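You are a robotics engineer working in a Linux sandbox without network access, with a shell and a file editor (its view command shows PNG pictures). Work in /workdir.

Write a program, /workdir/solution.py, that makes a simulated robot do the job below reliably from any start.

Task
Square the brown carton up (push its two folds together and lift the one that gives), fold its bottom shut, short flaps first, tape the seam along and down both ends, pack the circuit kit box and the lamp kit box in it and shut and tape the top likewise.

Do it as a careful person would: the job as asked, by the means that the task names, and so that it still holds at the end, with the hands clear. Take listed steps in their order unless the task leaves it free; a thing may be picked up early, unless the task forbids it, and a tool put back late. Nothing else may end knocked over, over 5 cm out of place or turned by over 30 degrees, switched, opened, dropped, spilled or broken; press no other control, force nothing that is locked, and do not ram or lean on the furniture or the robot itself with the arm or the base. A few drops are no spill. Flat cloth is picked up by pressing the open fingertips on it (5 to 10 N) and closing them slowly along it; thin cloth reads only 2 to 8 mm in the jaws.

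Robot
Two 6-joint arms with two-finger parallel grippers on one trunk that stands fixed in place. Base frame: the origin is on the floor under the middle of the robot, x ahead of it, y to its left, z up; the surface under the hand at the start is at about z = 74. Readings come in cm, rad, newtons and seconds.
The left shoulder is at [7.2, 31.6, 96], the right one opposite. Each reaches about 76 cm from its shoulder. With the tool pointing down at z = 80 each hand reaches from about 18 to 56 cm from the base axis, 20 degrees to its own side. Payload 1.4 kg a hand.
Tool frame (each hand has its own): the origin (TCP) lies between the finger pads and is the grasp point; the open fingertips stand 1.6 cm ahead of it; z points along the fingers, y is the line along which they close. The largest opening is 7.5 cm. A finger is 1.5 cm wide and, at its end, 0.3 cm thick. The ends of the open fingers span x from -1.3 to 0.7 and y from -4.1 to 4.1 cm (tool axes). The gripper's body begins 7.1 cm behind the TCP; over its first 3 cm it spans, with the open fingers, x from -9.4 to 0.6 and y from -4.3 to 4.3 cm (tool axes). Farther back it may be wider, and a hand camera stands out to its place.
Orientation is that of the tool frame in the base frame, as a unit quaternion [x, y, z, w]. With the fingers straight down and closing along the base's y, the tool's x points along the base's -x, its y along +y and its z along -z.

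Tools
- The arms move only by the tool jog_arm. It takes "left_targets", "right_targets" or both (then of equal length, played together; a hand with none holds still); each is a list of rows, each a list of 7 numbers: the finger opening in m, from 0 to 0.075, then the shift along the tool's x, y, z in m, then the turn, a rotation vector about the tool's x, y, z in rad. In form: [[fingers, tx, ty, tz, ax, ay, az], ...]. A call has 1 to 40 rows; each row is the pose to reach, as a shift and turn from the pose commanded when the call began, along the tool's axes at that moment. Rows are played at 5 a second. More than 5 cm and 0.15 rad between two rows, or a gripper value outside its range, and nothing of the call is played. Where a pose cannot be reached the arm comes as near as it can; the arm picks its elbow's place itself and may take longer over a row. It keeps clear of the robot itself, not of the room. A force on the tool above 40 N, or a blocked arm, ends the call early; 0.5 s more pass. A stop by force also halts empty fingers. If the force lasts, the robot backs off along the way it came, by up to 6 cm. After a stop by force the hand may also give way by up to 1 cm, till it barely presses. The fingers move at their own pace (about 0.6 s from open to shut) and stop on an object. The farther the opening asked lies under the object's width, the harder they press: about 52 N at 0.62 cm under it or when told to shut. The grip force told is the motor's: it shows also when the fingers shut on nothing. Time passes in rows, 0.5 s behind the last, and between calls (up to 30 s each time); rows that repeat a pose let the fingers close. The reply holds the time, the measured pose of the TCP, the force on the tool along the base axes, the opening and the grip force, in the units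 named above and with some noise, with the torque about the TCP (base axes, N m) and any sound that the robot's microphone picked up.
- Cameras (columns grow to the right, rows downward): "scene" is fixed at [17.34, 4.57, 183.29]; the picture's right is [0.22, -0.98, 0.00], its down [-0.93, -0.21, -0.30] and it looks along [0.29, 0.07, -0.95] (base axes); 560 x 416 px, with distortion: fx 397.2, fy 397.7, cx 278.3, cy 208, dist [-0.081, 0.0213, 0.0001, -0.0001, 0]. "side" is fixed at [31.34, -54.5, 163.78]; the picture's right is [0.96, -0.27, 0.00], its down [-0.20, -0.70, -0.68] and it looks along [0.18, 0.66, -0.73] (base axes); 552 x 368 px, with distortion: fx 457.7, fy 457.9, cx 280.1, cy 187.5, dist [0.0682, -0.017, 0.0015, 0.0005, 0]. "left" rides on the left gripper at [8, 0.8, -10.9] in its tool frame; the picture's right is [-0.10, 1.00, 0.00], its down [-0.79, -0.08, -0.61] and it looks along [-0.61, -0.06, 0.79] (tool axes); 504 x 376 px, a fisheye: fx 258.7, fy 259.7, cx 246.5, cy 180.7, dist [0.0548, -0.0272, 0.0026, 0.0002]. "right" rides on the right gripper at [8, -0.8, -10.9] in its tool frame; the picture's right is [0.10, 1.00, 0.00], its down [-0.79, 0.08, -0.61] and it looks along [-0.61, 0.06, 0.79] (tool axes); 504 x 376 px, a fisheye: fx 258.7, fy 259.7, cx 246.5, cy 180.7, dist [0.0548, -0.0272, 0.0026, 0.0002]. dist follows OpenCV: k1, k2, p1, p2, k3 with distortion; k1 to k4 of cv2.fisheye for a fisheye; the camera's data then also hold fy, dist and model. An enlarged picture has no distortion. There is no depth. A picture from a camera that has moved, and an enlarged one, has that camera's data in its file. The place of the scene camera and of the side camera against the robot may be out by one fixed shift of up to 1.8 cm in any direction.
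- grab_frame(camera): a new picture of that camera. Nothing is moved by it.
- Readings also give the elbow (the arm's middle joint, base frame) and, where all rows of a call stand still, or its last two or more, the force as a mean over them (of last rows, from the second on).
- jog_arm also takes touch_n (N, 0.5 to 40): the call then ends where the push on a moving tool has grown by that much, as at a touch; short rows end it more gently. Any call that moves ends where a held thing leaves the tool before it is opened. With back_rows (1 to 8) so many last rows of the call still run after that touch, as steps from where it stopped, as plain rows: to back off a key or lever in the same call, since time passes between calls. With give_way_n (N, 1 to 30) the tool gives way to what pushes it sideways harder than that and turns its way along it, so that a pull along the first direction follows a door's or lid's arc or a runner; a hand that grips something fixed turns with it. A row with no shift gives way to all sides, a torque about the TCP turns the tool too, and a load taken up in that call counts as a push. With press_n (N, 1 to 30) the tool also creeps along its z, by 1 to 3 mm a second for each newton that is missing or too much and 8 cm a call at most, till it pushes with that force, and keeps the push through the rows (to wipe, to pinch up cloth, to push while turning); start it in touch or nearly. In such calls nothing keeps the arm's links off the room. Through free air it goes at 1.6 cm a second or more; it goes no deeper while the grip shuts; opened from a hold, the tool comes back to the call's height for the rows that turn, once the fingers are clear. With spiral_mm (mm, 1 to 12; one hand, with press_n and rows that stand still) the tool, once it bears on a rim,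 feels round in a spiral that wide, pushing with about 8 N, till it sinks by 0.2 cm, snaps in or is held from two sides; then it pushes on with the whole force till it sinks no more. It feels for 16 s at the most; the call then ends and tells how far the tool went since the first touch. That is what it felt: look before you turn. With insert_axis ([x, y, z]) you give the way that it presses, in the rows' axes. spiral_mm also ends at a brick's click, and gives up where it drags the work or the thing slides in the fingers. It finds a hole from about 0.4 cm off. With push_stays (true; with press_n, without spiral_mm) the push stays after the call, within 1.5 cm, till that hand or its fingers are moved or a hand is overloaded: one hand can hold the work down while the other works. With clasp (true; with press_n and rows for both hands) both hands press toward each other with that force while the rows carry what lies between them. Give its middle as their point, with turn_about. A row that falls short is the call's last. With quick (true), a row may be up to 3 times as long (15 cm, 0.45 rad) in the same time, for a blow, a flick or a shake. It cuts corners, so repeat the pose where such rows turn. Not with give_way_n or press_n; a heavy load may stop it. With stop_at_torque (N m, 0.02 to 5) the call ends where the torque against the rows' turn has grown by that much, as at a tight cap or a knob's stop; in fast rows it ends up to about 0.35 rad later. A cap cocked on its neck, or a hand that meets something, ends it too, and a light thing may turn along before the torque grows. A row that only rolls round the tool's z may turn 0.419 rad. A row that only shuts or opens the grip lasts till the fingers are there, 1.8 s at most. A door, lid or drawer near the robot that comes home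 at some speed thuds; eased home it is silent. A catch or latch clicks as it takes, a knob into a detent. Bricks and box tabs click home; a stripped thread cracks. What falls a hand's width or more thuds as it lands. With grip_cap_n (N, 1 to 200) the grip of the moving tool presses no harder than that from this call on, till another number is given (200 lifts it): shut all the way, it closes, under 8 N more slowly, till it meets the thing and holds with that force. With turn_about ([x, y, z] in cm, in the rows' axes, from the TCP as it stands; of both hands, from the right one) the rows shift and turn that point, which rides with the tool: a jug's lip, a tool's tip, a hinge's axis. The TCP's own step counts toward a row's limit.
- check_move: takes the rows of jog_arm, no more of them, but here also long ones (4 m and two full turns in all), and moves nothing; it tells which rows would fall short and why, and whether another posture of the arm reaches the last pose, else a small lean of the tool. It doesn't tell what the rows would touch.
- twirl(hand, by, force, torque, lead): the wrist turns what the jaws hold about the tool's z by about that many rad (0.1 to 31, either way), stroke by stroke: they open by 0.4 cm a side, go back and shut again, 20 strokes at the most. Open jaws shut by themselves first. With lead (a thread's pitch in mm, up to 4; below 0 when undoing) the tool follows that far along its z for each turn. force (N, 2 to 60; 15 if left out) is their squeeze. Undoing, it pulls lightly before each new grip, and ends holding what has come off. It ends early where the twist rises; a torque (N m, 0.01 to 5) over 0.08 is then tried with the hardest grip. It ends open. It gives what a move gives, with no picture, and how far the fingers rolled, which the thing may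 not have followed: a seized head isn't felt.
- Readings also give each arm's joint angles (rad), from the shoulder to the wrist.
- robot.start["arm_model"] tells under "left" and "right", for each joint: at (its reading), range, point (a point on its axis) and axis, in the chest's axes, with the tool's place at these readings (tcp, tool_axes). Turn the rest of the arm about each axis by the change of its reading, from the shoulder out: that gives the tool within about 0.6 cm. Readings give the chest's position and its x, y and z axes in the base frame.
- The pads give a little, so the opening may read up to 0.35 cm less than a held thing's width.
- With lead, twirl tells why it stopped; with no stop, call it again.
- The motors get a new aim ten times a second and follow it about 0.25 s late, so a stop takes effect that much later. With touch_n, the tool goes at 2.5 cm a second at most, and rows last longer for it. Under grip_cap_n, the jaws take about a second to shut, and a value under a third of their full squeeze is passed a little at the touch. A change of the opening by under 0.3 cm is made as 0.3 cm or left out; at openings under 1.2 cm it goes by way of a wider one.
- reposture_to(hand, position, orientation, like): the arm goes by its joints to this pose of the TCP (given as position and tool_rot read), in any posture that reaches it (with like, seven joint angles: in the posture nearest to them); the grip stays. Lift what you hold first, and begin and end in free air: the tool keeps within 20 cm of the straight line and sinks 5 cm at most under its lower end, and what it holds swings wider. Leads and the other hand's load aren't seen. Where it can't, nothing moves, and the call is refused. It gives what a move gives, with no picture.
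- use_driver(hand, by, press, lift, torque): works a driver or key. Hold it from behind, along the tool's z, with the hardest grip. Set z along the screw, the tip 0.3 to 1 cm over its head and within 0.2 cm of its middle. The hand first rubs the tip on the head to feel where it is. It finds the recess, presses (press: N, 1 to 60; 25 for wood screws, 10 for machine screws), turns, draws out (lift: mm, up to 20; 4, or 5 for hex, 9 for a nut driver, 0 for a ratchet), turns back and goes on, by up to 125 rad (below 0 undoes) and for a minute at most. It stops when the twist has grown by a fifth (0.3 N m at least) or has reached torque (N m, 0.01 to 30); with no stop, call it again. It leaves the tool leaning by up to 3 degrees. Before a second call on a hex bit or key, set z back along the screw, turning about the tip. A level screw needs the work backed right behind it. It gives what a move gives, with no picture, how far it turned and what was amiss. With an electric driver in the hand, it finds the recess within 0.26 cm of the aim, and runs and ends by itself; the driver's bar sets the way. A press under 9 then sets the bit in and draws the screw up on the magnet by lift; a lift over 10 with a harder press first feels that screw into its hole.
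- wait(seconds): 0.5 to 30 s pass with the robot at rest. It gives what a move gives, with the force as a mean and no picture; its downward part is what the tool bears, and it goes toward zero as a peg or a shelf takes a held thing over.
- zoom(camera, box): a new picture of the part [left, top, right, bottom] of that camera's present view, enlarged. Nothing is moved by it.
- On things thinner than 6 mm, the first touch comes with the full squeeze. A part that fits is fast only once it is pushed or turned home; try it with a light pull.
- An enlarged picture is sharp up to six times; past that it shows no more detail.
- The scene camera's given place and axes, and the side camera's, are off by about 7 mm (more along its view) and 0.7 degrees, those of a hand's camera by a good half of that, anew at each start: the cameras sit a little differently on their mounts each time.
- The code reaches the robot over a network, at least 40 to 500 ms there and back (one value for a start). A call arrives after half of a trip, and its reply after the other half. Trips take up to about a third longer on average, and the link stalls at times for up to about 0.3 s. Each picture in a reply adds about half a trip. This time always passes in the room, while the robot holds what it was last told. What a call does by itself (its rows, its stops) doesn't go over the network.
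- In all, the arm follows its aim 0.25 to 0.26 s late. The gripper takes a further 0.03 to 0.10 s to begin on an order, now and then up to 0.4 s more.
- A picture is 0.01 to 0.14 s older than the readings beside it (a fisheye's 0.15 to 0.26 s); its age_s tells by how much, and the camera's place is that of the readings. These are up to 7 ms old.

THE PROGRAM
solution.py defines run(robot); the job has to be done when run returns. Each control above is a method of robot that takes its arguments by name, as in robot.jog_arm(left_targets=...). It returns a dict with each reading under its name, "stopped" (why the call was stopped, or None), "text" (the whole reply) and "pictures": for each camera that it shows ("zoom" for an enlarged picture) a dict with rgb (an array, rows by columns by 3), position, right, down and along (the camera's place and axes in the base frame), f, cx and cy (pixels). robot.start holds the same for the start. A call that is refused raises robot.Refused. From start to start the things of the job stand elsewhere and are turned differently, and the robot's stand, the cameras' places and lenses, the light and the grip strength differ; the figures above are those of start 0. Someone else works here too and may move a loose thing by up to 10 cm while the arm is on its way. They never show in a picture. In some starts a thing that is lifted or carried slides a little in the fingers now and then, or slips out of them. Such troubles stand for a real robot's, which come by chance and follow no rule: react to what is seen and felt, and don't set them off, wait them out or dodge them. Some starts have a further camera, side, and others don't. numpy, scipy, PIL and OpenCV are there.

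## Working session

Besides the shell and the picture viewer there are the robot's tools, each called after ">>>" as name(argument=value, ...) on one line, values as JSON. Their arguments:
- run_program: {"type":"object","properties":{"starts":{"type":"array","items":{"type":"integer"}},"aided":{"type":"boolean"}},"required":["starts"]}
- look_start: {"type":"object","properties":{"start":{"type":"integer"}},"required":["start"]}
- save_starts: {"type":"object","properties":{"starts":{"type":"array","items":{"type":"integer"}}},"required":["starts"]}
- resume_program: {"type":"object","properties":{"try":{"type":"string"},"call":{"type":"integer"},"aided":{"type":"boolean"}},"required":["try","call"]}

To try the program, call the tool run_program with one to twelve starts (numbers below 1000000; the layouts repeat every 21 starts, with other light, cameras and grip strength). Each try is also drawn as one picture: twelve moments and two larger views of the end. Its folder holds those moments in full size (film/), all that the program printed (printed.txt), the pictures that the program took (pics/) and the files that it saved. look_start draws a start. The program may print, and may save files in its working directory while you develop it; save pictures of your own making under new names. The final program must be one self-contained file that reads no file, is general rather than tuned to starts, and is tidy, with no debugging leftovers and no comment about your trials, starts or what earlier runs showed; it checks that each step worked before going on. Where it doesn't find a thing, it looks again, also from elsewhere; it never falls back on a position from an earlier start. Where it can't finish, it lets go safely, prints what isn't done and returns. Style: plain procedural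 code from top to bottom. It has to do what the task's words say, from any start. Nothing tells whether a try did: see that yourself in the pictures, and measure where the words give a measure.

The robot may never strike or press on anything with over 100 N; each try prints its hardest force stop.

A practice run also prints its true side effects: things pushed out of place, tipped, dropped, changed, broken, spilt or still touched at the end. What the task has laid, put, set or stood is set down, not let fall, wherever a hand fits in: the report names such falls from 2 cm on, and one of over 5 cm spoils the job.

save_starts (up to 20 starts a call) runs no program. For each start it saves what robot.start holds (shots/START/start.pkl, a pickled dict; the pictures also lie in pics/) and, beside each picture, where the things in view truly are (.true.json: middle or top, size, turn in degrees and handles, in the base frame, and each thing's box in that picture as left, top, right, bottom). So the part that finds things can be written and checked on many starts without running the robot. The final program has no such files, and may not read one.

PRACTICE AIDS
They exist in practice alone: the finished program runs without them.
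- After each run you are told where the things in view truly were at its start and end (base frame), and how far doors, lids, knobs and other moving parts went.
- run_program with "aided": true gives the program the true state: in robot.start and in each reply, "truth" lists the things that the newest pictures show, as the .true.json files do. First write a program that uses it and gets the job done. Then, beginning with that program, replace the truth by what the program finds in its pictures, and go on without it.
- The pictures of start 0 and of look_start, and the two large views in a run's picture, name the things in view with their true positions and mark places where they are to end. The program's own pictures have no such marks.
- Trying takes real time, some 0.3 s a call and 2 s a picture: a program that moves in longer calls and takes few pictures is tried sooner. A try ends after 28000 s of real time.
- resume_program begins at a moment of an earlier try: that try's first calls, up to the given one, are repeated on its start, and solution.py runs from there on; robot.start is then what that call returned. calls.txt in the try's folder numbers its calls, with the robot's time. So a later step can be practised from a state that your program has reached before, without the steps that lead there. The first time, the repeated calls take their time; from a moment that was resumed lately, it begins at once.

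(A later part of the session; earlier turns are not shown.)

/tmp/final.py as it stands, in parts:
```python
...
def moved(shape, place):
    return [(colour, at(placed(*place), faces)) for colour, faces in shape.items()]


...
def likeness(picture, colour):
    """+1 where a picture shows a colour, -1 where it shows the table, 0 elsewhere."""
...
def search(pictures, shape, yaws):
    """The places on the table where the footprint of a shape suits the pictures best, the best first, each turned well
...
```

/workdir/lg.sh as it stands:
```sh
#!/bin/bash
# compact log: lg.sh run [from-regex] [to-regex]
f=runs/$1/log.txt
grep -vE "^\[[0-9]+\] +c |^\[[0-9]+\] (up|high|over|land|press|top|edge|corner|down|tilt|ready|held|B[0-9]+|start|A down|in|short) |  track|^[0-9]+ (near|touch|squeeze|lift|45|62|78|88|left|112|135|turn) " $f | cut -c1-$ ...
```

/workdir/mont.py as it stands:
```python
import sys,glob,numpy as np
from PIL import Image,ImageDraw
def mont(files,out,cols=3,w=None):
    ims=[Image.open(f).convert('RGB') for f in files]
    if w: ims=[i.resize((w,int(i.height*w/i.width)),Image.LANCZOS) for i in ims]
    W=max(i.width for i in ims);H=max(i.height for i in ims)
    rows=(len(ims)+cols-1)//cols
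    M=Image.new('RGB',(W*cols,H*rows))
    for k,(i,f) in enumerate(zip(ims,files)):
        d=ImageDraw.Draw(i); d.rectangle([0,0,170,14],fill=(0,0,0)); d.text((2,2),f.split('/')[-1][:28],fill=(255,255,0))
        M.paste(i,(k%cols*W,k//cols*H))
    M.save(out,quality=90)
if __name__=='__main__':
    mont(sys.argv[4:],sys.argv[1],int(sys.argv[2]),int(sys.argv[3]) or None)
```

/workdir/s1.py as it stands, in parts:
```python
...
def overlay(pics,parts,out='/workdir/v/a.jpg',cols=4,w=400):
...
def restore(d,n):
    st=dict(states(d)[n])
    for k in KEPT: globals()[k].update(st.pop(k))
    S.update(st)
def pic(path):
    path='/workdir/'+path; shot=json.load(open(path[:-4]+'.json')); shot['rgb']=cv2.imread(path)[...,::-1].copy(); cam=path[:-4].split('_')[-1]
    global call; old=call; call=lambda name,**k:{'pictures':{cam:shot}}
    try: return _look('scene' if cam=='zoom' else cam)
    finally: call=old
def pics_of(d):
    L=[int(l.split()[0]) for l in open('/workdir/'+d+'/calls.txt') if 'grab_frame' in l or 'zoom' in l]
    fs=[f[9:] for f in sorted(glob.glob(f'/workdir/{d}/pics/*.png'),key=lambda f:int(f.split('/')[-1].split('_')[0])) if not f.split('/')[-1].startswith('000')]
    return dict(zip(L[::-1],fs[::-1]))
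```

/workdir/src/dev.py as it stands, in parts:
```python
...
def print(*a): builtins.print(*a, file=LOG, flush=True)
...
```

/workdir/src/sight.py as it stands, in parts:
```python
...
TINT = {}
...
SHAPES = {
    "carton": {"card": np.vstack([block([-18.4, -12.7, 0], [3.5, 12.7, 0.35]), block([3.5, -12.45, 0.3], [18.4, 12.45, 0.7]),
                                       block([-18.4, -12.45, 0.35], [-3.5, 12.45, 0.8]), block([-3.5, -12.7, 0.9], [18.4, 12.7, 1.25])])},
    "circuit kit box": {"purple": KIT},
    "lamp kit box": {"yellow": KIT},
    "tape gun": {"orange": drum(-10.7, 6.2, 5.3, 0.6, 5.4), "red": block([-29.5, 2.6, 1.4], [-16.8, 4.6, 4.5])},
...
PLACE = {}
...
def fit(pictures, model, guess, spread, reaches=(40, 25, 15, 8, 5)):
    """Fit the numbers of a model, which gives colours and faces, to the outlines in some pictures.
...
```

```bash
cd /workdir && ls && W=170 ./lg.sh 110_start66 | tail -40
```

```text
all.sh
ba1.py
ba2.py
ba3.py
ba4.py
ba5.py
dry.py
dry_sum.sh
e101.py
e104.py
e106.py
e43.py
e44.py
e45.py
e46.py
e47.py
e48.py
e49.py
e50.py
e51.py
e52.py
e53.py
e54.py
e60.py
e61.py
e62.py
e63.py
e64.py
ev.sh
final.py
handles.pkl
hfit.py
last.sh
lay.py
lay2.py
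lay3.py
layouts.pkl
lg.sh
map.py
mk.sh
mont.py
none.py
old
packs.py
pics
rect.py
runs
s1.py
sheet.py
shots
slips.py
slips2.py
slips3.py
solution.py
squeezes.py
src
start0
strips.py
sub.py
t1.py
t2.py
t3.py
tapes.py
top.py
tr.py
v
==== [0] find the things
Stopped: the circuit kit box is not to be seen. Not done: find the things, square the carton up, stand it bottom up, fold the bottom shut, tape the bottom, pack the kit b
```

```bash
cd /workdir && cat src/sight.py
```

```text
# ---------------------------------------------------------------- seeing

MOUNT = {camera: np.eye(4) for camera in ("left", "right", "scene")}
TINT = {}
GREEN = np.array([-0.21, -0.145])
COLOUR = {"card": (0.22, -0.33), "yellow": (0.1, -0.9), "purple": (0.4, 0.33), "red": (0.8, -0.1), "orange": (0.35, -0.85)}
WIDE = np.array([[400.0, 0, 560], [0, 400, 340], [0, 0, 1]])
GRID = np.mgrid[15:105:0.5, -75:75:0.5].transpose(1, 2, 0)
PARK = (24, 48, 99, 0, 85, 0)
VIEWS = [(30, 28, 103, -35, 20, -100), (45, 12, 95, -100, 20, -100), (45, 18, 90, -95, 58, 0), (55, 30, 90, 20, 40, -70),
         (27, 17, 90, 15, 60, 25), (48, 15, 95, -5, 20, 100), (45, 12, 90, -40, 20, 100), (25, 20, 90, -10, 80, 90)]
LOOKOUTS = [(33, 42, 103, 10, 72, 0), (36, 28, 103, -20, 72, 0), (33, 18, 103, -45, 72, 0)]


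def block(low, high):
    """The six faces of a cuboid."""
    cube = [np.roll([s, a, b], k) for k in range(3) for s in (-1, 1) for a, b in ((-1, -1), (-1, 1), (1, 1), (1, -1))]
    return (np.add(low, high) + np.reshape(cube, (6, 4, 3)) * np.subtract(high, low)) / 2


def drum(x, y, radius, low, high):
    """The faces of an upright cylinder."""
    half = radius * np.tan(np.pi / 16)
    return np.vstack([at(frame([x, y, 0], rot("z", a)), block([-radius, -half, low], [radius, half, high])) for a in np.arange(0, 180, 22.5)])


KIT = block([-7.95, -2.35, 0], [7.95, 2.35, 6.45])
SHAPES = {
    "carton": {"card": np.vstack([block([-18.4, -12.7, 0], [3.5, 12.7, 0.35]), block([3.5, -12.45, 0.3], [18.4, 12.45, 0.7]),
                                       block([-18.4, -12.45, 0.35], [-3.5, 12.45, 0.8]), block([-3.5, -12.7, 0.9], [18.4, 12.7, 1.25])])},
    "circuit kit box": {"purple": KIT},
    "lamp kit box": {"yellow": KIT},
    "tape gun": {"orange": drum(-10.7, 6.2, 5.3, 0.6, 5.4), "red": block([-29.5, 2.6, 1.4], [-16.8, 4.6, 4.5])},
}
PLACE = {}


def placed(x, y, yaw, z=0.0):
    return frame([x, y, TABLE + z], rot("z", yaw))


def place_of(T):
    return np.array([T[0, 3], T[1, 3], np.degrees(np.arctan2(T[1, 0], T[0, 0]))])


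def moved(shape, place):
    return [(colour, at(placed(*place), faces)) for colour, faces in shape.items()]


def mirrored(hand, x, y, z, heading, down, roll):
    """A pose that is written for the left hand, for either hand."""
    side = 1 if hand == "left" else -1
    return frame([x, side * y, z], tool(side * heading, down, side * roll))


def lens(shot):
    return np.array([[shot["f"], 0, shot["cx"]], [0, shot.get("fy", shot["f"]), shot["cy"]], [0, 0, 1]])


def given_pose(shot):
    return frame(shot["position"], Rotation.from_matrix(np.column_stack([shot["right"], shot["down"], shot["along"]])).as_matrix())


def eye(picture):
    """Where the camera of a picture truly stood."""
    camera = picture["camera"]
    carrier = true_pose(camera, picture["q"]) if camera in HANDS else np.eye(4)
    return carrier @ picture["seat"] @ MOUNT[camera]


def project(picture, points):
    p = at(inv(picture["eye"]), points) @ picture["lens"].T
    return np.clip(p[..., :2] / np.maximum(p[..., 2:], 1e-3), -1e4, 1e4)


def look(camera="scene", centre=None, reach=25.0):
    """A new picture without distortion: of a hand's camera, of the whole scene, or of the scene round a point."""
    if camera in HANDS:
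        shot = call("grab_frame", camera=camera)["pictures"][camera]
        rgb = cv2.fisheye.undistortImage(shot["rgb"], lens(shot), np.array(shot["dist"], float), Knew=WIDE, new_size=(1120, 700))
        picture = {"rgb": rgb, "lens": WIDE, "seat": inv(ARM[camera]["read"]) @ given_pose(shot), "q": ARM[camera]["q"]}
    else:
        whole = STATE["scene"]
        box = size = np.array([0, 0, *whole["size"]])
        if centre is not None:
            middle = project({"eye": given_pose(whole), "lens": lens(whole)}, centre)
            half = whole["f"] * reach / np.linalg.norm(np.subtract(centre, whole["position"]))
            middle = np.clip(middle, half / 2, size[2:] - half / 2)
            box = np.clip(np.r_[middle - half, middle + half], 0, np.tile(size[2:], 2))
        shot = call("zoom", camera=camera, box=[int(b) for b in box])["pictures"]["zoom"]
        picture = {"rgb": shot["rgb"], "lens": lens(shot), "seat": given_pose(shot)}
    picture["camera"] = camera
    picture["eye"] = eye(picture)
    return picture


def chroma(picture):
    """The logarithms of red over green and of blue over green."""
    logs = np.log(cv2.GaussianBlur(picture["rgb"].astype(np.float32), (0, 0), 1.0) + 4)
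    return logs[..., ::2] - logs[..., 1:2]


def learn_tints(pictures):
    """Each camera's colour cast, from how it shows the green table."""
    for camera in {p["camera"] for p in pictures}:
        colours = np.vstack([chroma(p)[::4, ::4][p["rgb"][::4, ::4, 1] > 45] for p in pictures if p["camera"] == camera])
        TINT[camera] = np.median(colours[colours[:, 0] < np.percentile(colours[:, 0], 8) + 0.06], axis=0) - GREEN


def likeness(picture, colour):
    """+1 where a picture shows a colour, -1 where it shows the table, 0 elsewhere."""
    if colour not in picture:
        axis = np.array(COLOUR[colour]) - GREEN
        x = chroma(picture) - np.float32(TINT[picture["camera"]] + GREEN)
        along, beside = x @ np.float32(axis / (axis @ axis)), x @ np.float32(unit([axis[1], -axis[0]]))
        near = (np.abs(beside) < 0.11 + 0.12 * np.clip(along, 0, 2) * np.linalg.norm(axis)) & (along < 2) & (picture["rgb"].max(2) > 12)
        picture[colour] = np.rint(127 * np.clip(2 * along - 1, -1, 1) * near).astype(np.int8)
    return picture[colour] * np.float32(1 / 127)


def sample(picture, colour, points):
    """The likeness to a colour that a picture shows at a two-dimensional array of points."""
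    return cv2.remap(likeness(picture, colour), project(picture, points).astype(np.float32), None, cv2.INTER_LINEAR)


def top_view(picture, colour, height):
    return sample(picture, colour, np.dstack([GRID, np.full(GRID.shape[:2], TABLE + height)]))


def search(pictures, shape, yaws):
    """The places on the table where the footprint of a shape suits the pictures best, the best first, each turned well
    apart from the others."""
    views = {colour: sum(top_view(p, colour, 0.7 * faces[..., 2].max()) for p in pictures) for colour, faces in shape.items()}
    found, places = [], []
    for yaw in yaws:
        score = 0
        for colour, faces in moved(shape, (0, 0, yaw)):
            inside = np.zeros((129, 129), np.float32)
            for quad in faces:
                cv2.fillConvexPoly(inside, np.rint(2 * quad[:, 1::-1] + 64).astype(np.int32), 1)
            ring = cv2.dilate(inside, np.ones((9, 9))) - inside
            score = score + cv2.filter2D(views[colour], -1, inside / inside.sum() - 0.5 * ring / ring.sum(), borderType=cv2.BORDER_CONSTANT)
        found.append((score.max(), *GRID.reshape(-1, 2)[score.argmax()], yaw))
    for _, *place in sorted(found, reverse=True):
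        if all(abs(place[2] - other[2]) > 25 for other in places):
            places.append(np.array(place))
    return places[:5]


def dots(faces):
    """Points along the sides of faces."""
    s = np.linspace(0.05, 0.95, 10)[:, None, None, None]
    return (faces * (1 - s) + np.roll(faces, -1, axis=1) * s).reshape(-1, 3)


def outline(picture, colour, faces, reach):
    """The dots of some faces that are seen on their outline, the outward normals there, how far out the outline is seen
    (in pixels) and how many dots nothing else hides."""
    corners, points = project(picture, faces), project(picture, dots(faces))
    size = np.array(picture["rgb"].shape[1::-1])
    ahead = (at(inv(picture["eye"]), faces)[..., 2] > 3).all(1)
    mask = np.zeros(size[::-1], np.float32)
    for quad in corners[ahead]:
        cv2.fillConvexPoly(mask, (16 * quad).astype(np.int32), 1, shift=4)
    side = np.roll(corners, -1, axis=1) - corners
    normal = side[..., ::-1] * [1, -1] / (np.linalg.norm(side, axis=2, keepdims=True) + 1e-9)
    normal *= np.sign((normal * (corners - corners.mean(1, keepdims=True))).sum(2, keepdims=True)) * ahead[:, None, None]
    normal = np.tile(normal.reshape(-1, 2), (10, 1))

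    def profile(image, index, steps):
        xy = (points[index, None] + normal[index, None] * steps[:, None]).astype(np.float32)
        return cv2.remap(image, xy, None, cv2.INTER_LINEAR) if len(index) else xy[..., 0]

    index = np.flatnonzero(((points > 2) & (points < size - 3)).all(1) & normal.any(1))
    index = index[profile(mask, index, np.array([1.5, 5.0])).max(1) < 0.3]
    index = index[np.unique((points[index] // 7) @ [1, 1000], return_index=True)[1]]
    sums = np.pad(profile(likeness(picture, colour), index, np.arange(-reach - 5, reach + 5) + 0.5).cumsum(1), ((0, 0), (1, 0)))
    inner, outer = sums[:, 5:-5] - sums[:, :-10], sums[:, 10:] - sums[:, 5:-5]
    best = (inner - outer - 0.02 * np.abs(np.arange(-reach, reach + 1))).argmax(1)
    plain = (np.abs(sums[:, reach + 4] - sums[:, reach]) > 2.2) & (np.abs(sums[:, reach + 10] - sums[:, reach + 6]) > 2.2)
    inner, outer = inner[np.arange(len(best)), best], outer[np.arange(len(best)), best]
    seen = (inner > 1.8) & (outer < -1.8)
    return index[seen], normal[index[seen]], (best - reach + (inner + outer) / 2)[seen], np.sum(seen | plain)


def fit(pictures, model, guess, spread, reaches=(40, 25, 15, 8, 5)):
    """Fit the numbers of a model, which gives colours and faces, to the outlines in some pictures.

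    Gives the numbers, their uncertainties and the share of the outlines that is seen where the model has it.
    """
    values, spread = np.array(guess, float), np.array(spread, float)

    def across(values, found):
        points = [dots(faces) for _, faces in model(values)]
        return np.concatenate([(project(p, P[f[0]]) * f[1]).sum(1) for (p, P), f in zip(itertools.product(pictures, points), found)])

    for reach in reaches:
        found = [outline(p, *part, reach) for p, part in itertools.product(pictures, model(values))]
        off, now = np.concatenate([f[2] for f in found]), across(values, found)
        J = 100 * np.array([across(values + d, found) - now for d in np.diag(spread / 100)]).T
        change = np.zeros(len(values))
        for _ in range(5):
            weighted = J.T * 0.15 / ((reach / 5) ** 2 + (off - J @ change) ** 2)
            doubt = np.linalg.inv(weighted @ J + np.eye(len(values)))
            change = doubt @ (weighted @ off - (values - guess) / spread)
        values += change * spread
    model(values)
    return values, np.sqrt(np.diag(doubt)) * spread, np.sum(np.abs(off - J @ change) < 2.5) / max(1, sum(f[3] for f in found))


def locate(pictures, shape, *guesses):
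    """The place of a shape near one of some guesses, or None if the pictures bear none of them out."""
    best, least = None, 0.5
    for guess in guesses:
        place, doubt, share = fit(pictures, lambda v: moved(shape, v), guess, [5, 5, 15])
        if os.environ.get("V") or share < .65 and guess is guesses[0]: print("  locate", list(shape), f1(doubt, 2), round(share, 2)) #D
        if share > least + 0.1 * (guess is not guesses[0]) and (doubt < [0.25, 0.25, 1.3]).all():
            best, least = place, share
        if least > 0.7:
            break
    return best


def survey(picture):
    """Map how far each place on the table is from its edge, or from anything on it but the things of the job."""
    free = (top_view(picture, "card", 0) < -0.3).astype(np.uint8)
    taken, lens_at = np.zeros_like(free), picture["eye"][:3, 3]
    for name, place in PLACE.items():
        points = np.vstack([faces for _, faces in moved(SHAPES[name], place)]).reshape(-1, 3) - lens_at
        shadow = lens_at + points * (TABLE - lens_at[2]) / points[:, 2:]
        cv2.fillConvexPoly(taken, cv2.convexHull(np.rint(2 * (shadow[:, :2] - GRID[0, 0])[:, ::-1]).astype(np.int32)), 1)
    _, labels, sizes, _ = cv2.connectedComponentsWithStats(cv2.erode(free, np.ones((5, 5))))
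    wide = ((labels > 0) & (sizes[labels, cv2.CC_STAT_AREA] > 400)).astype(np.uint8)
    table = cv2.fillConvexPoly(np.zeros_like(free), cv2.convexHull(cv2.findNonZero(wide)), 1)
    free = cv2.medianBlur(free | cv2.dilate(taken, np.ones((5, 5))) & cv2.dilate(table, np.ones((5, 5))), 5)
    STATE["room"] = (cv2.distanceTransform(free, cv2.DIST_L2, 5) - cv2.distanceTransform(1 - free, cv2.DIST_L2, 5)) / 2


def rim(T, x, y):
    """Points all over a level rectangle with these half sizes."""
    return at(T, np.mgrid[-x:x:np.ceil(x + 1) * 1j, -y:y:np.ceil(y + 1) * 1j, 0:1].reshape(3, -1).T)


def room(points):
    """How far the outermost of some points is inside the free part of the table."""
    index = np.clip(np.rint(2 * (points[:, :2] - GRID[0, 0])).astype(int), 0, np.array(GRID.shape[:2]) - 1)
    return STATE["room"][index[:, 0], index[:, 1]].min()


def set_errors(errors, pictures):
    """Put errors into the model: per arm those of its joints, stand and camera, then the scene camera's and the table's height."""
    for hand, e in zip(HANDS, errors[:36].reshape(2, 3, 6)):
        ARM[hand].update(zero=e[0].copy(), stand=frame(BASE[hand] + errors[42] * UP) @ twist(e[1]) @ frame(-BASE[hand]))
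        MOUNT[hand] = twist(e[2])
    MOUNT["scene"] = twist(errors[36:42])
    for picture in pictures:
        picture["eye"] = eye(picture)


def adjust(pictures, names):
    """Fit the errors of the arms and cameras, and the places of some things, to the pictures."""
    def model(values):
        set_errors(values[:43], pictures)
        return [part for name, place in zip(names, values[43:].reshape(-1, 3)) for part in moved(SHAPES[name], place)]

    arm = [0.045] * 6 + [0.5, 0.5, 0.3, 0.007, 0.007, 0.002] + [0.3] * 3 + [0.008] * 3
    spread = arm * 2 + [1.3] * 3 + [0.014] * 3 + [0.7] + [4, 4, 8] * len(names)
    values, _, share = fit(pictures, model, np.r_[np.zeros(43), np.ravel([PLACE[name] for name in names])], spread, (80, 50, 30, 20, 12, 8, 5, 4))
    PLACE.update(zip(names, values[43:].reshape(-1, 3)))
    return share


# ---------------------------------------------------------------- getting about

def bounds(name, place=None):
    """The pose and half sizes of the box round a thing."""
    points = np.vstack(list(SHAPES[name].values())).reshape(-1, 3)
    low, high = points.min(0), points.max(0)
    return placed(*(PLACE[name] if place is None else place)) @ frame((low + high) / 2), (high - low) / 2


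def look_at(name, place=None):
    box, half = bounds(name, place)
    return look("scene", box[:3, 3], np.linalg.norm(half) + 7)


def boxes_of(name):
    if name != "tape gun":
        return [bounds(name)]
    parts = (([-10.7, 6.2], [4.9, 4.9, 2.9]), ([-22, 3.6], [7.5, 1.2, 1.8]), ([-4, 1.5], [5.5, 3, 2.9]))
    return [(placed(*PLACE[name]) @ frame([*middle, 2.9]), np.array(half)) for middle, half in parts]


def obstacles(*but):
    return [box for name in PLACE if name not in but for box in boxes_of(name)]


def distance(points, boxes):
    """How far the nearest of some points is from the nearest of some boxes."""
    return min([np.inf] + [gap_to(np.c_[points, np.zeros(len(points))], *box).min() for box in boxes])


def raised(hand, T, by):
    """A pose lifted by that much, or as near to it as the arm gets."""
    if not by:
        return T
    inward = unit((BASE[hand] - T[:3, 3]) * [1, 1, 0])
    for back in np.arange(0, 15, 0.5):
        q = reading_for(hand, frame(by * UP + back * inward) @ T)[0]
        if q[2] > LOW[2] + 0.1 + 0.01 * by:
            break
    return true_pose(hand, np.clip(q, LOW + 0.1, HIGH - 0.1))


def free_way(hand, B, opening):
    """Waypoints from where a hand is to a pose, over whatever stands in the way."""
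    A, routes = ARM[hand]["aim"], []
    for up, down in sorted(itertools.product((0, 4, 9, 15), repeat=2), key=sum):
        route = [raised(hand, A, up)] + swing(hand, raised(hand, A, up), raised(hand, B, down), 8)
        routes.append((min(clear(hand, T, max(opening, ARM[hand]["grip"]), obstacles()) for T in route), route))
        if routes[-1][0] > 2.5:
            break
    route = max(routes, key=lambda r: r[0])[1]
    return [route[0]] + [(T, opening) for T in route[1:] + [B]]


def travel(**goals):
    """Bring hands to (pose, opening) through free air; if they are held up on the way, go on from higher up."""
    for _ in range(3):
        move(**{hand: free_way(hand, *goal) for hand, goal in goals.items()}, step=4.2, turn=0.125, hold=1, fresh=True)
        behind = [hand for hand, (B, _) in goals.items() if apart(ARM[hand]["aim"], B)[0] > 4]
        if not behind:
            return
        move(**{hand: raised(hand, ARM[hand]["aim"], 6) for hand in behind}, step=1)
    raise Stuck("a hand's way is blocked")


def park(*hands):
    travel(**{hand: (mirrored(hand, *PARK), 0) for hand in hands})
    for hand in hands:
        if ARM[hand].get("lost") or np.linalg.norm(miss(hand)) > 2.5:
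            resync(hand)


def find(name, hands=HANDS):
    """Look for a thing: where it was, then all over the table, then with the given hands out of the way, and at last
    from several places through their cameras."""
    shape, yaws = SHAPES[name], np.arange(-180, 180 if name == "tape gun" else 0, 6)
    last = PLACE.get(name)
    for stage in range(4 if hands else 2):
        if stage == 0 and last is not None:
            place = locate([look_at(name)], shape, last)
        else:
            pictures = []
            if stage == 3:
                for view in LOOKOUTS:
                    travel(**{hand: (mirrored(hand, *view), 0) for hand in hands})
                    pictures += [look(camera) for camera in ("scene", *hands) if camera in TINT]
            if stage >= 2:
                park(*hands)
            guesses = search(pictures + [look()], shape, yaws)
            place = locate(pictures + [look_at(name, guesses[0])], shape, *guesses)
        if place is not None:
            if name != "tape gun":
                place[2] += 180 * np.round(((-90 if last is None else last[2]) - place[2]) / 180)
            PLACE[name] = place
            return placed(*place)
    raise Stuck(f"the {name} is not to be seen")


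def shown_beside(picture, name):
    """How much of a thing's colour a picture shows a little way off its place."""
    colour, faces = next(iter(SHAPES[name].items()))
    points = np.dstack([GRID, np.full(GRID.shape[:2], TABLE + faces[..., 2].max())])
    shown = cv2.erode((sample(picture, colour, points) > 0.3).astype(np.uint8), np.ones((2, 2)))
    own = at(inv(placed(*PLACE[name])), points[shown > 0])
    beside = np.maximum(faces.min((0, 1)) - own, own - faces.max((0, 1)))[:, :2].max(1)
    return np.sum((beside > 3) & (beside < 13))


def take_stock(hands=HANDS):
    """Find again each loose thing of whose colour more shows beside its place than before; tell whether one has been moved."""
    if DRY: return False #D
    picture, before = look(), dict(PLACE)
    for name in sorted(PLACE.keys() - {"carton"}):
        if shown_beside(picture, name) > 20 + STATE["beside"].get(name, 0):
            print(f"[{S['n']}] strayed", name, shown_beside(picture, name)) #D
            with contextlib.suppress(Stuck):
                find(name, hands)
                STATE["beside"][name] = shown_beside(picture, name)
    return any((np.abs(PLACE[name] - place) > [1.5, 1.5, 8]).any() for name, place in before.items())


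def calibrate():
    """Find the things, and the errors of the arms and cameras, by looking at the things from many sides."""
    names = ["carton", "circuit kit box", "lamp kit box"]
    park(*HANDS)
    for _ in range(3):
        pictures = [look()]
        learn_tints(pictures)
        for name in names:
            pictures.append(look("scene", find(name)[:3, 3], 26 if name == "carton" else 16))
        for views in zip(VIEWS, VIEWS[::-1]):
            move(**{hand: swing(hand, ARM[hand]["aim"], mirrored(hand, *view), 6) for hand, view in zip(HANDS, views)}, step=4.5, turn=0.14, hold=2)
            pictures += [look(hand) for hand in HANDS]
        park(*HANDS)
        before = [PLACE[name] for name in names]
        if max(np.abs(at(find(name), [8, 0, 0]) - at(placed(*place), [8, 0, 0])).max() for name, place in zip(names, before)) > 0.6:
            continue
        learn_tints(pictures)
        share = adjust(pictures, names)
        for hand, arm in ARM.items():
            arm.update(pose=true_pose(hand, arm["q"]), aim=true_pose(hand, joints(hand, arm["sent"])[0]))
        if share > 0.5:
            gun = locate(pictures, SHAPES["tape gun"], search(pictures, SHAPES["tape gun"], range(-180, 180, 6))[0])
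            PLACE["tape gun"] = gun if gun is not None else place_of(find("tape gun"))
            survey(pictures[0])
            return
    raise Stuck("the cameras do not agree on where the things are")


def begin(robot):
    whole = robot.start["pictures"]["scene"]
    STATE.update(robot=robot, packed=[], beside={}, scene={**whole, "rgb": None, "size": whole["rgb"].shape[1::-1]})
    note(robot.start)
    for hand in HANDS:
        adopt(hand, ARM[hand]["read"])
        ARM[hand]["grip"] = ARM[hand]["gap"]
```

```bash
cd /workdir && ls runs/110_start66 runs/110_start66/pics | head -60; cat runs/110_start66/calls.txt | cut -c1-150; cat runs/110_start66/printed.txt | cut -c1-200 | tail -40; cat s1.py; cat src/dev.py
```

```text
runs/110_start66:
calls.txt
film
film.png
log.txt
pics
printed.txt
solution.py
states.pkl

runs/110_start66/pics:
000_left.json
000_left.png
000_right.json
000_right.png
000_scene.json
000_scene.png
000_side.json
000_side.png
002_zoom.json
002_zoom.png
003_zoom.json
003_zoom.png
005_zoom.json
005_zoom.png
006_zoom.json
006_zoom.png
007_zoom.json
007_zoom.png
008_zoom.json
008_zoom.png
009_zoom.json
009_zoom.png
010_zoom.json
010_zoom.png
013_zoom.json
013_zoom.png
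014_zoom.json
014_zoom.png
016_zoom.json
016_zoom.png
019_zoom.json
019_zoom.png
021_zoom.json
021_zoom.png
024_zoom.json
024_zoom.png
025_zoom.json
025_zoom.png
1 4.6 s jog_arm
2 4.8 s zoom
3 5.2 s zoom
4 5.7 s zoom
5 6.0 s zoom
6 6.4 s zoom
7 6.9 s zoom
8 7.4 s zoom
9 8.1 s zoom
10 11.2 s jog_arm
11 11.5 s zoom
12 11.9 s zoom
13 15.1 s jog_arm
14 15.3 s zoom
15 18.5 s jog_arm
16 18.7 s zoom
17 21.8 s jog_arm
18 22.0 s zoom
19 26.0 s jog_arm
20 26.1 s zoom
21 26.8 s zoom
22 28.7 s jog_arm
23 31.9 s jog_arm
24 33.4 s jog_arm
25 36.5 s jog_arm
26 38.1 s jog_arm
27 41.3 s jog_arm
Stopped: the circuit kit box is not to be seen. Not done: find the things, square the carton up, stand it bottom up, fold the bottom shut, tape the bottom, pack the kit boxes, fold the top shut, tape 
import os
_src=''.join(open('/workdir/src/'+f).read() for f in open('/workdir/src/ORDER').read().split()); os.chdir('/tmp'); exec(_src)
import builtins; print=builtins.print
def states(d):
    out={}
    with open('/workdir/'+d+'/states.pkl','rb') as f:
        while True:
            try: st=pickle.load(f); out[st['n']]=st
            except EOFError: return out
def rechroma(pics):
    for p in pics:
        logs=np.log(cv2.GaussianBlur(p["rgb"].astype(np.float32), (0, 0), 1.0) + 4); p['chroma']=logs[..., ::2] - logs[..., 1:2]
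def overlay(pics,parts,out='/workdir/v/a.jpg',cols=4,w=400):
    ims=[]
    for p in pics:
        im=np.clip(p['rgb'][...,::-1]*1.3,0,255).astype(np.uint8).copy()
        for c,f in parts:
            i,n,o,_=outline(p,c,f,10); xy=project(p,dots(f))[i]
            for a,b,d in zip(xy,n,o): cv2.line(im,tuple(a.astype(int)),tuple((a+b*d*4).astype(int)),(255,0,0),2); cv2.circle(im,tuple(a.astype(int)),2,(255,255,255),-1)
        ims.append(cv2.resize(im,(w,w*3//4),interpolation=cv2.INTER_AREA))
    ims+= [ims[0]*0]*(-len(ims)%cols)
    cv2.imwrite(out,np.vstack([np.hstack(ims[i:i+cols]) for i in range(0,len(ims),cols)]))
def true_places(truth):
    c=truth['brown carton']; y=np.radians(c['yaw']); g=truth['red tape gun']
    return np.array([[c['centre'][0]+7.5*np.cos(y),c['centre'][1]+7.5*np.sin(y),c['yaw']]]+[(*truth[n]['centre'][:2],truth[n]['yaw']) for n in ('circuit kit box','lamp kit box')]+[[*at(placed(*g['centre'][:2],g['yaw']),[14.15,-5.2,0])[:2],g['yaw']]])
import json,glob
def restore(d,n):
    st=dict(states(d)[n])
    for k in KEPT: globals()[k].update(st.pop(k))
    S.update(st)
def pic(path):
    path='/workdir/'+path; shot=json.load(open(path[:-4]+'.json')); shot['rgb']=cv2.imread(path)[...,::-1].copy(); cam=path[:-4].split('_')[-1]
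    global call; old=call; call=lambda name,**k:{'pictures':{cam:shot}}
    try: return _look('scene' if cam=='zoom' else cam)
    finally: call=old
def pics_of(d):
    L=[int(l.split()[0]) for l in open('/workdir/'+d+'/calls.txt') if 'grab_frame' in l or 'zoom' in l]
    fs=[f[9:] for f in sorted(glob.glob(f'/workdir/{d}/pics/*.png'),key=lambda f:int(f.split('/')[-1].split('_')[0])) if not f.split('/')[-1].startswith('000')]
    return dict(zip(L[::-1],fs[::-1]))


import time, pickle, builtins, os
np.set_printoptions(precision=2, suppress=True, linewidth=150)
LOG = open("log.txt", "a"); DRY = bool(os.environ.get("DRY"))
def print(*a): builtins.print(*a, file=LOG, flush=True)
PICS = False; S = STATE; KEPT = ("ARM", "MOUNT", "TINT", "PLACE", "SHAPES")
def f1(v, n=1): return ",".join(f"{x:.{n}f}" for x in v)
def seen(r):
    if "truth" in r:
        S.setdefault("truth", {}).update({t["name"]: t for t in r["truth"]})
        if r.get("pictures"): S["seen"] = {t["name"] for t in r["truth"]}
_begin, _call, _play, _find, _calibrate, _look = begin, call, play, find, calibrate, look
def begin(robot):
    if RESUME:
        import base64
        st = pickle.loads(base64.b64decode(RESUME))
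        for k in KEPT: globals()[k].update(st.pop(k))
        for k in list(PLACE):
            if k not in st["placed"]: del PLACE[k]
        S.update(st, robot=robot); S.setdefault("beside", {})
        if not DRY: note(robot.start)
    else: S.update(n=0); _begin(robot)
    seen(robot.start); watch(robot.start)
def watch(r):
    if DRY: return
    for t in r.get("truth", []):
        n = t["name"].replace("red ", "")
        if n not in ("tape gun", "circuit kit box", "lamp kit box", "brown carton", "carton leaflet", "scrap tray"): continue
        c = np.array(t["centre"]); h = next((h for h in HANDS if (ARM[h].get("held") or {}).get("name") == n), None)
        if h: c = at(inv(ARM[h]["pose"]), mine(c))
        old = S.setdefault("watch", {}).get(n); key = h or "-"
        if old and old[0] == key:
            d = np.linalg.norm(c - old[1])
            if d < (1.3 if h else 1.0): continue
            if n == "brown carton" and abs(c[2] - old[1][2]) > 3 and S.get("step") not in (1, 2, 5): print(f"[{S['n']}] ** carton tipped")
            if h or n != "brown carton" or min(np.linalg.norm(ARM[k]["pose"][:3, 3] - c) for k in HANDS) > 28 and d > 2:
                if n not in S.get("packed", []) or h: print(f"[{S['n']}] ** {n} {'slid in hand' if h else 'moved'} {f1(c - old[1])} tilt {t.get('tilt')}")
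        S["watch"][n] = (key, c)
def record():
    with open("states.pkl", "ab") as f: pickle.dump({**{k: v for k, v in S.items() if k != "robot"}, **{k: globals()[k] for k in KEPT}, "placed": list(PLACE)}, f)
def call(name, **kw):
    record(); S["n"] += 1
    r = _call(name, **kw); seen(r); watch(r)
    for h in HANDS:
        if h + "_ft_torque" in r: ARM[h]["torque"] = np.array(r[h + "_ft_torque"])
    if r.get("heard") and "rip" not in str(r["heard"]): print(f"[{S['n']}] heard", r["heard"])
    if r.get("stopped") and "as was asked" not in r["stopped"]: print(f"[{S['n']}] STOP", r["stopped"][:150])
    return r
def play(path, options):
    for h, rows in path.items():
        m = min(margin(h, r["aim"]) for r in rows); c = min(clear(h, r["aim"], r["grip"], [b for n in PLACE if n not in ("carton", S.get("busy")) for b in boxes_of(n)]) for r in rows)
        if m < 1 or c < 0.3: print(f"!! [{S['n']}] {h} margin {m:.1f} clear {c:.1f}", np.degrees(reading_for(h, min((r["aim"] for r in rows), key=lambda T: margin(h, T)))[0]).round())
    n = len(next(iter(path.values())))
    g = min(hand_gap(a["sent"], b["sent"], a["grip"], b["grip"]) for a, b in zip(*(path.get(h, [ARM[h]] * n) for h in HANDS)))
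    if g < 3.1: print(f"!! [{S['n']}] hands {g:.1f}")
    return _play(path, options)
def find(name, hands=HANDS):
    if DRY: return placed(*PLACE[name])
    n = S["n"]; old = PLACE.get(name); T = _find(name, hands)
    if S["n"] - n > 1 and old is not None: print(f"[{S['n']}] find {name} took {S['n'] - n} calls", f1(old), "->", f1(PLACE[name]))
    return T
_locate = locate
def locate(p, s, *g): return np.array(g[0], float) if DRY else _locate(p, s, *g)
def look(*a, **k): return None if DRY else _look(*a, **k)
def calibrate():
    if DRY:
        L = pickle.load(open("/workdir/layouts.pkl", "rb"))[int(os.environ["DRY"]) % 21]; PLACE.update(L["places"]); S["room"] = L["room"]; park(*HANDS); return
    _calibrate(); print(f"[{S['n']}] calibrated", *(f1(np.degrees(ARM[h]["zero"])) for h in HANDS), *map(f1, PLACE.values()))
    if "brown carton back wall" in S.get("truth", {}):
        b = S["truth"]["brown carton back wall"]; y = np.degrees(np.arctan2(b["axis"][1], b["axis"][0])) + 90
        S["G"] = placed(*PLACE["carton"]) @ frame([7.5, 0, 0], rot("z", .55)) @ inv(placed(*b["centre"][:2], y))
def mine(p): return at(S.get("G", np.eye(4)), p)
def show(tag="", hands=HANDS):
    out = f"[{S['n']}] {tag} "
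    for h in hands:
        h = {"l": "left", "r": "right"}.get(h, h); a = ARM[h]
        out += f"{h[0].upper()} {f1(a['pose'][:3,3])} e{f1(miss(h))}/{np.degrees(apart(a['pose'],a['aim'])[1]):.0f} F{f1(a['force'],0)} g{a['gap']:.1f} "
    print(out)
def parts(tag=""):
    T = S.get("truth", {})
    if "brown carton" not in T: return
    g = lambda n: f"{T['brown carton ' + n]['now']:.0f}" if 'brown carton ' + n in S.get("seen", T) else "-"
    c = T["brown carton"]
    print(f"[{S['n']}] {tag}", f"c {f1(cframe()[0])} y{c['yaw']:.0f} t{c['tilt']}", "wall", g("right wall"), g("left wall"),
          *(e[0] + "(lrfb) " + " ".join(g(f"{s} {e} flap") for s in ("left", "right", "front", "back")) for e in ("bottom", "top")))
def cframe():
    a, b = S["truth"]["brown carton"], S["truth"]["brown carton back wall"]
    return mine((np.array(a["centre"]) + b["centre"]) / 2), a["yaw"]
def snap(tag="", P=None, rad=24):
    if DRY: return
    if PICS: look("scene", bounds("carton")[0][:3, 3] if P is None else P, rad)
    parts(tag)
def gun_true(W):
    g = S["truth"]["red tape gun"]; c, h = (at(inv(W), mine(p)) for p in (g["centre"], g["handles"][0]))
    d = h - c; l = np.degrees(np.arctan2(d[0], d[2])) - 9.8; G = gun_at(np.eye(4), 0, 0, l)
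    r = c - at(G, [-14.15, 5.2, 0]); r[1] = c[1] - d[1] * 14.15 / 9.3
    m = inv(deck()) @ ARM["right"]["pose"] @ inv(STATE["grasp"])
    return f"roller true {f1(r)} l{l:.0f} read {f1(m[:3,3])} l{np.degrees(np.arctan2(-m[0,0],-m[2,0])):.0f}"
def glook(tag, cam=None, s=-11, rad=10):
    if DRY: return
    W = deck()
    if PICS: look("scene", at(W, [0, 0, 3]), 26)
    if "red tape gun" not in S.get("truth", {}): print(f"[{S['n']}] {tag} {f1(roller(W))}", S["heard"][S.get("told", 0):]); S["told"] = len(S["heard"]); return
    if cam and PICS: look2(cam, at(W, [s, 0, -2]), rad)
    c, y = cframe(); V = placed(*c[:2], y, S["top"]); V = V if V[:3, 0] @ W[:3, 0] > 0 else V @ frame([0, 0, 0], rot("z", 180))
    print(f"[{S['n']}] {tag} {gun_true(V)} F{f1(ARM['right']['force'] @ W[:3, :3], 0)} dc{f1(at(inv(W), c)[:2])} z{c[2]:.1f} y{y:.0f}", S["heard"][S.get("told", 0):]); S["told"] = len(S["heard"])
def look2(cam, P, rad):
    if DRY: return
    w = SIDE0 or S["robot"].start.get("pictures", {}).get("side")
    if not w: return
    m = project({"eye": given_pose(w), "lens": lens(w)}, P); h = w["f"] * rad / np.linalg.norm(np.subtract(P, w["position"]))
    try: call("zoom", camera="side", box=[int(v) for v in np.clip(np.r_[m - h, m + h], 0, [552, 368] * 2)])
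    except S["robot"].Refused: pass
```

```bash
cd /workdir && cat runs/110_start66/log.txt | cut -c1-150 | head -30; python3 mont.py v/a.jpg 3 520 runs/110_start66/pics/000_scene.png runs/110_start66/pics/002_zoom.png runs/110_start66/pics/005_zoom.png runs/110_start66/pics/006_zoom.png runs/110_start66/pics/007_zoom.png runs/110_start66/pics/009_zoom.png
```

```text
==== [0] find the things
Stopped: the circuit kit box is not to be seen. Not done: find the things, square the carton up, stand it bottom up, fold the bottom shut, tape the bo
```

View /workdir/v/a.jpg

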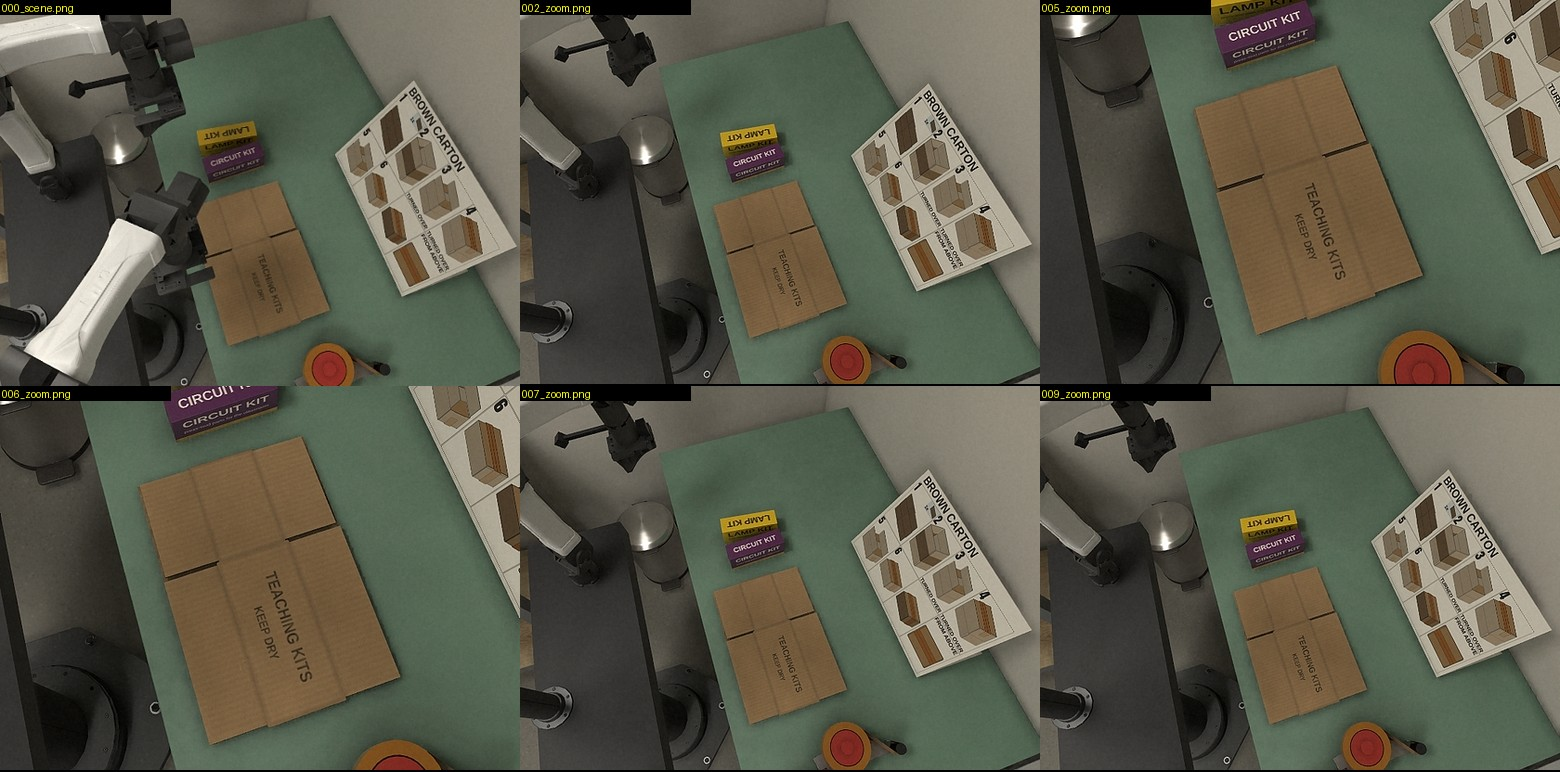

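```bash
cd /workdir && cat > /tmp/t.py <<'E'
exec(open('/workdir/s1.py').read())
os.environ['V']='1'
d='runs/110_start66'; P=pics_of(d); print(P)
restore(d,6)
print(TINT, PLACE)
whole=pic(P[6]); z=pic(P[7])
shape=SHAPES['circuit kit box']
g=search([whole],shape,np.arange(-180,0,6)); print(g)
for gg in g[:2]:
    print(fit([z],lambda v: moved(shape,v),gg,[5,5,15]))
v=fit([z],lambda v: moved(shape,v),g[0],[5,5,15])[0]
overlay([z],moved(shape,v),cols=1,w=700)
im=cv2.imread('/workdir/v/a.jpg'); l=((likeness(z,'purple')+1)*127).astype(np.uint8); l=cv2.resize(cv2.cvtColor(l,cv2.COLOR_GRAY2BGR),im.shape[1::-1]); cv2.imwrite('/workdir/v/a.jpg',np.hstack([im,l]))
E
python3 /tmp/t.py
```

```text
{21: 'runs/110_start66/pics/025_zoom.png', 20: 'runs/110_start66/pics/024_zoom.png', 18: 'runs/110_start66/pics/021_zoom.png', 16: 'runs/110_start66/pics/019_zoom.png', 14: 'runs/110_start66/pics/016_zoom.png', 12: 'runs/110_start66/pics/014_zoom.png', 11: 'runs/110_start66/pics/013_zoom.png', 9: 'runs/110_start66/pics/010_zoom.png', 8: 'runs/110_start66/pics/009_zoom.png', 7: 'runs/110_start66/pics/008_zoom.png', 6: 'runs/110_start66/pics/007_zoom.png', 5: 'runs/110_start66/pics/006_zoom.png', 4: 'runs/110_start66/pics/005_zoom.png', 3: 'runs/110_start66/pics/003_zoom.png', 2: 'runs/110_start66/pics/002_zoom.png'}
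{'scene': array([ 0.02, -0.05])} {'carton': array([ 46.12,   2.38, -90.08])}
[array([  49. ,   28.5, -180. ]), array([49. , 28.5, -6. ]), array([  49.,   28., -150.]), array([ 54.5,  31. , -96. ]), array([ 48.5,  29. , -36. ])]
(array([  48.66,   28.3 , -179.32]), array([0.06, 0.3 , 2.13]), np.float64(0.9615384615384616))
(array([48.66, 28.34,  0.9 ]), array([0.06, 0.32, 1.83]), np.float64(1.0))
```

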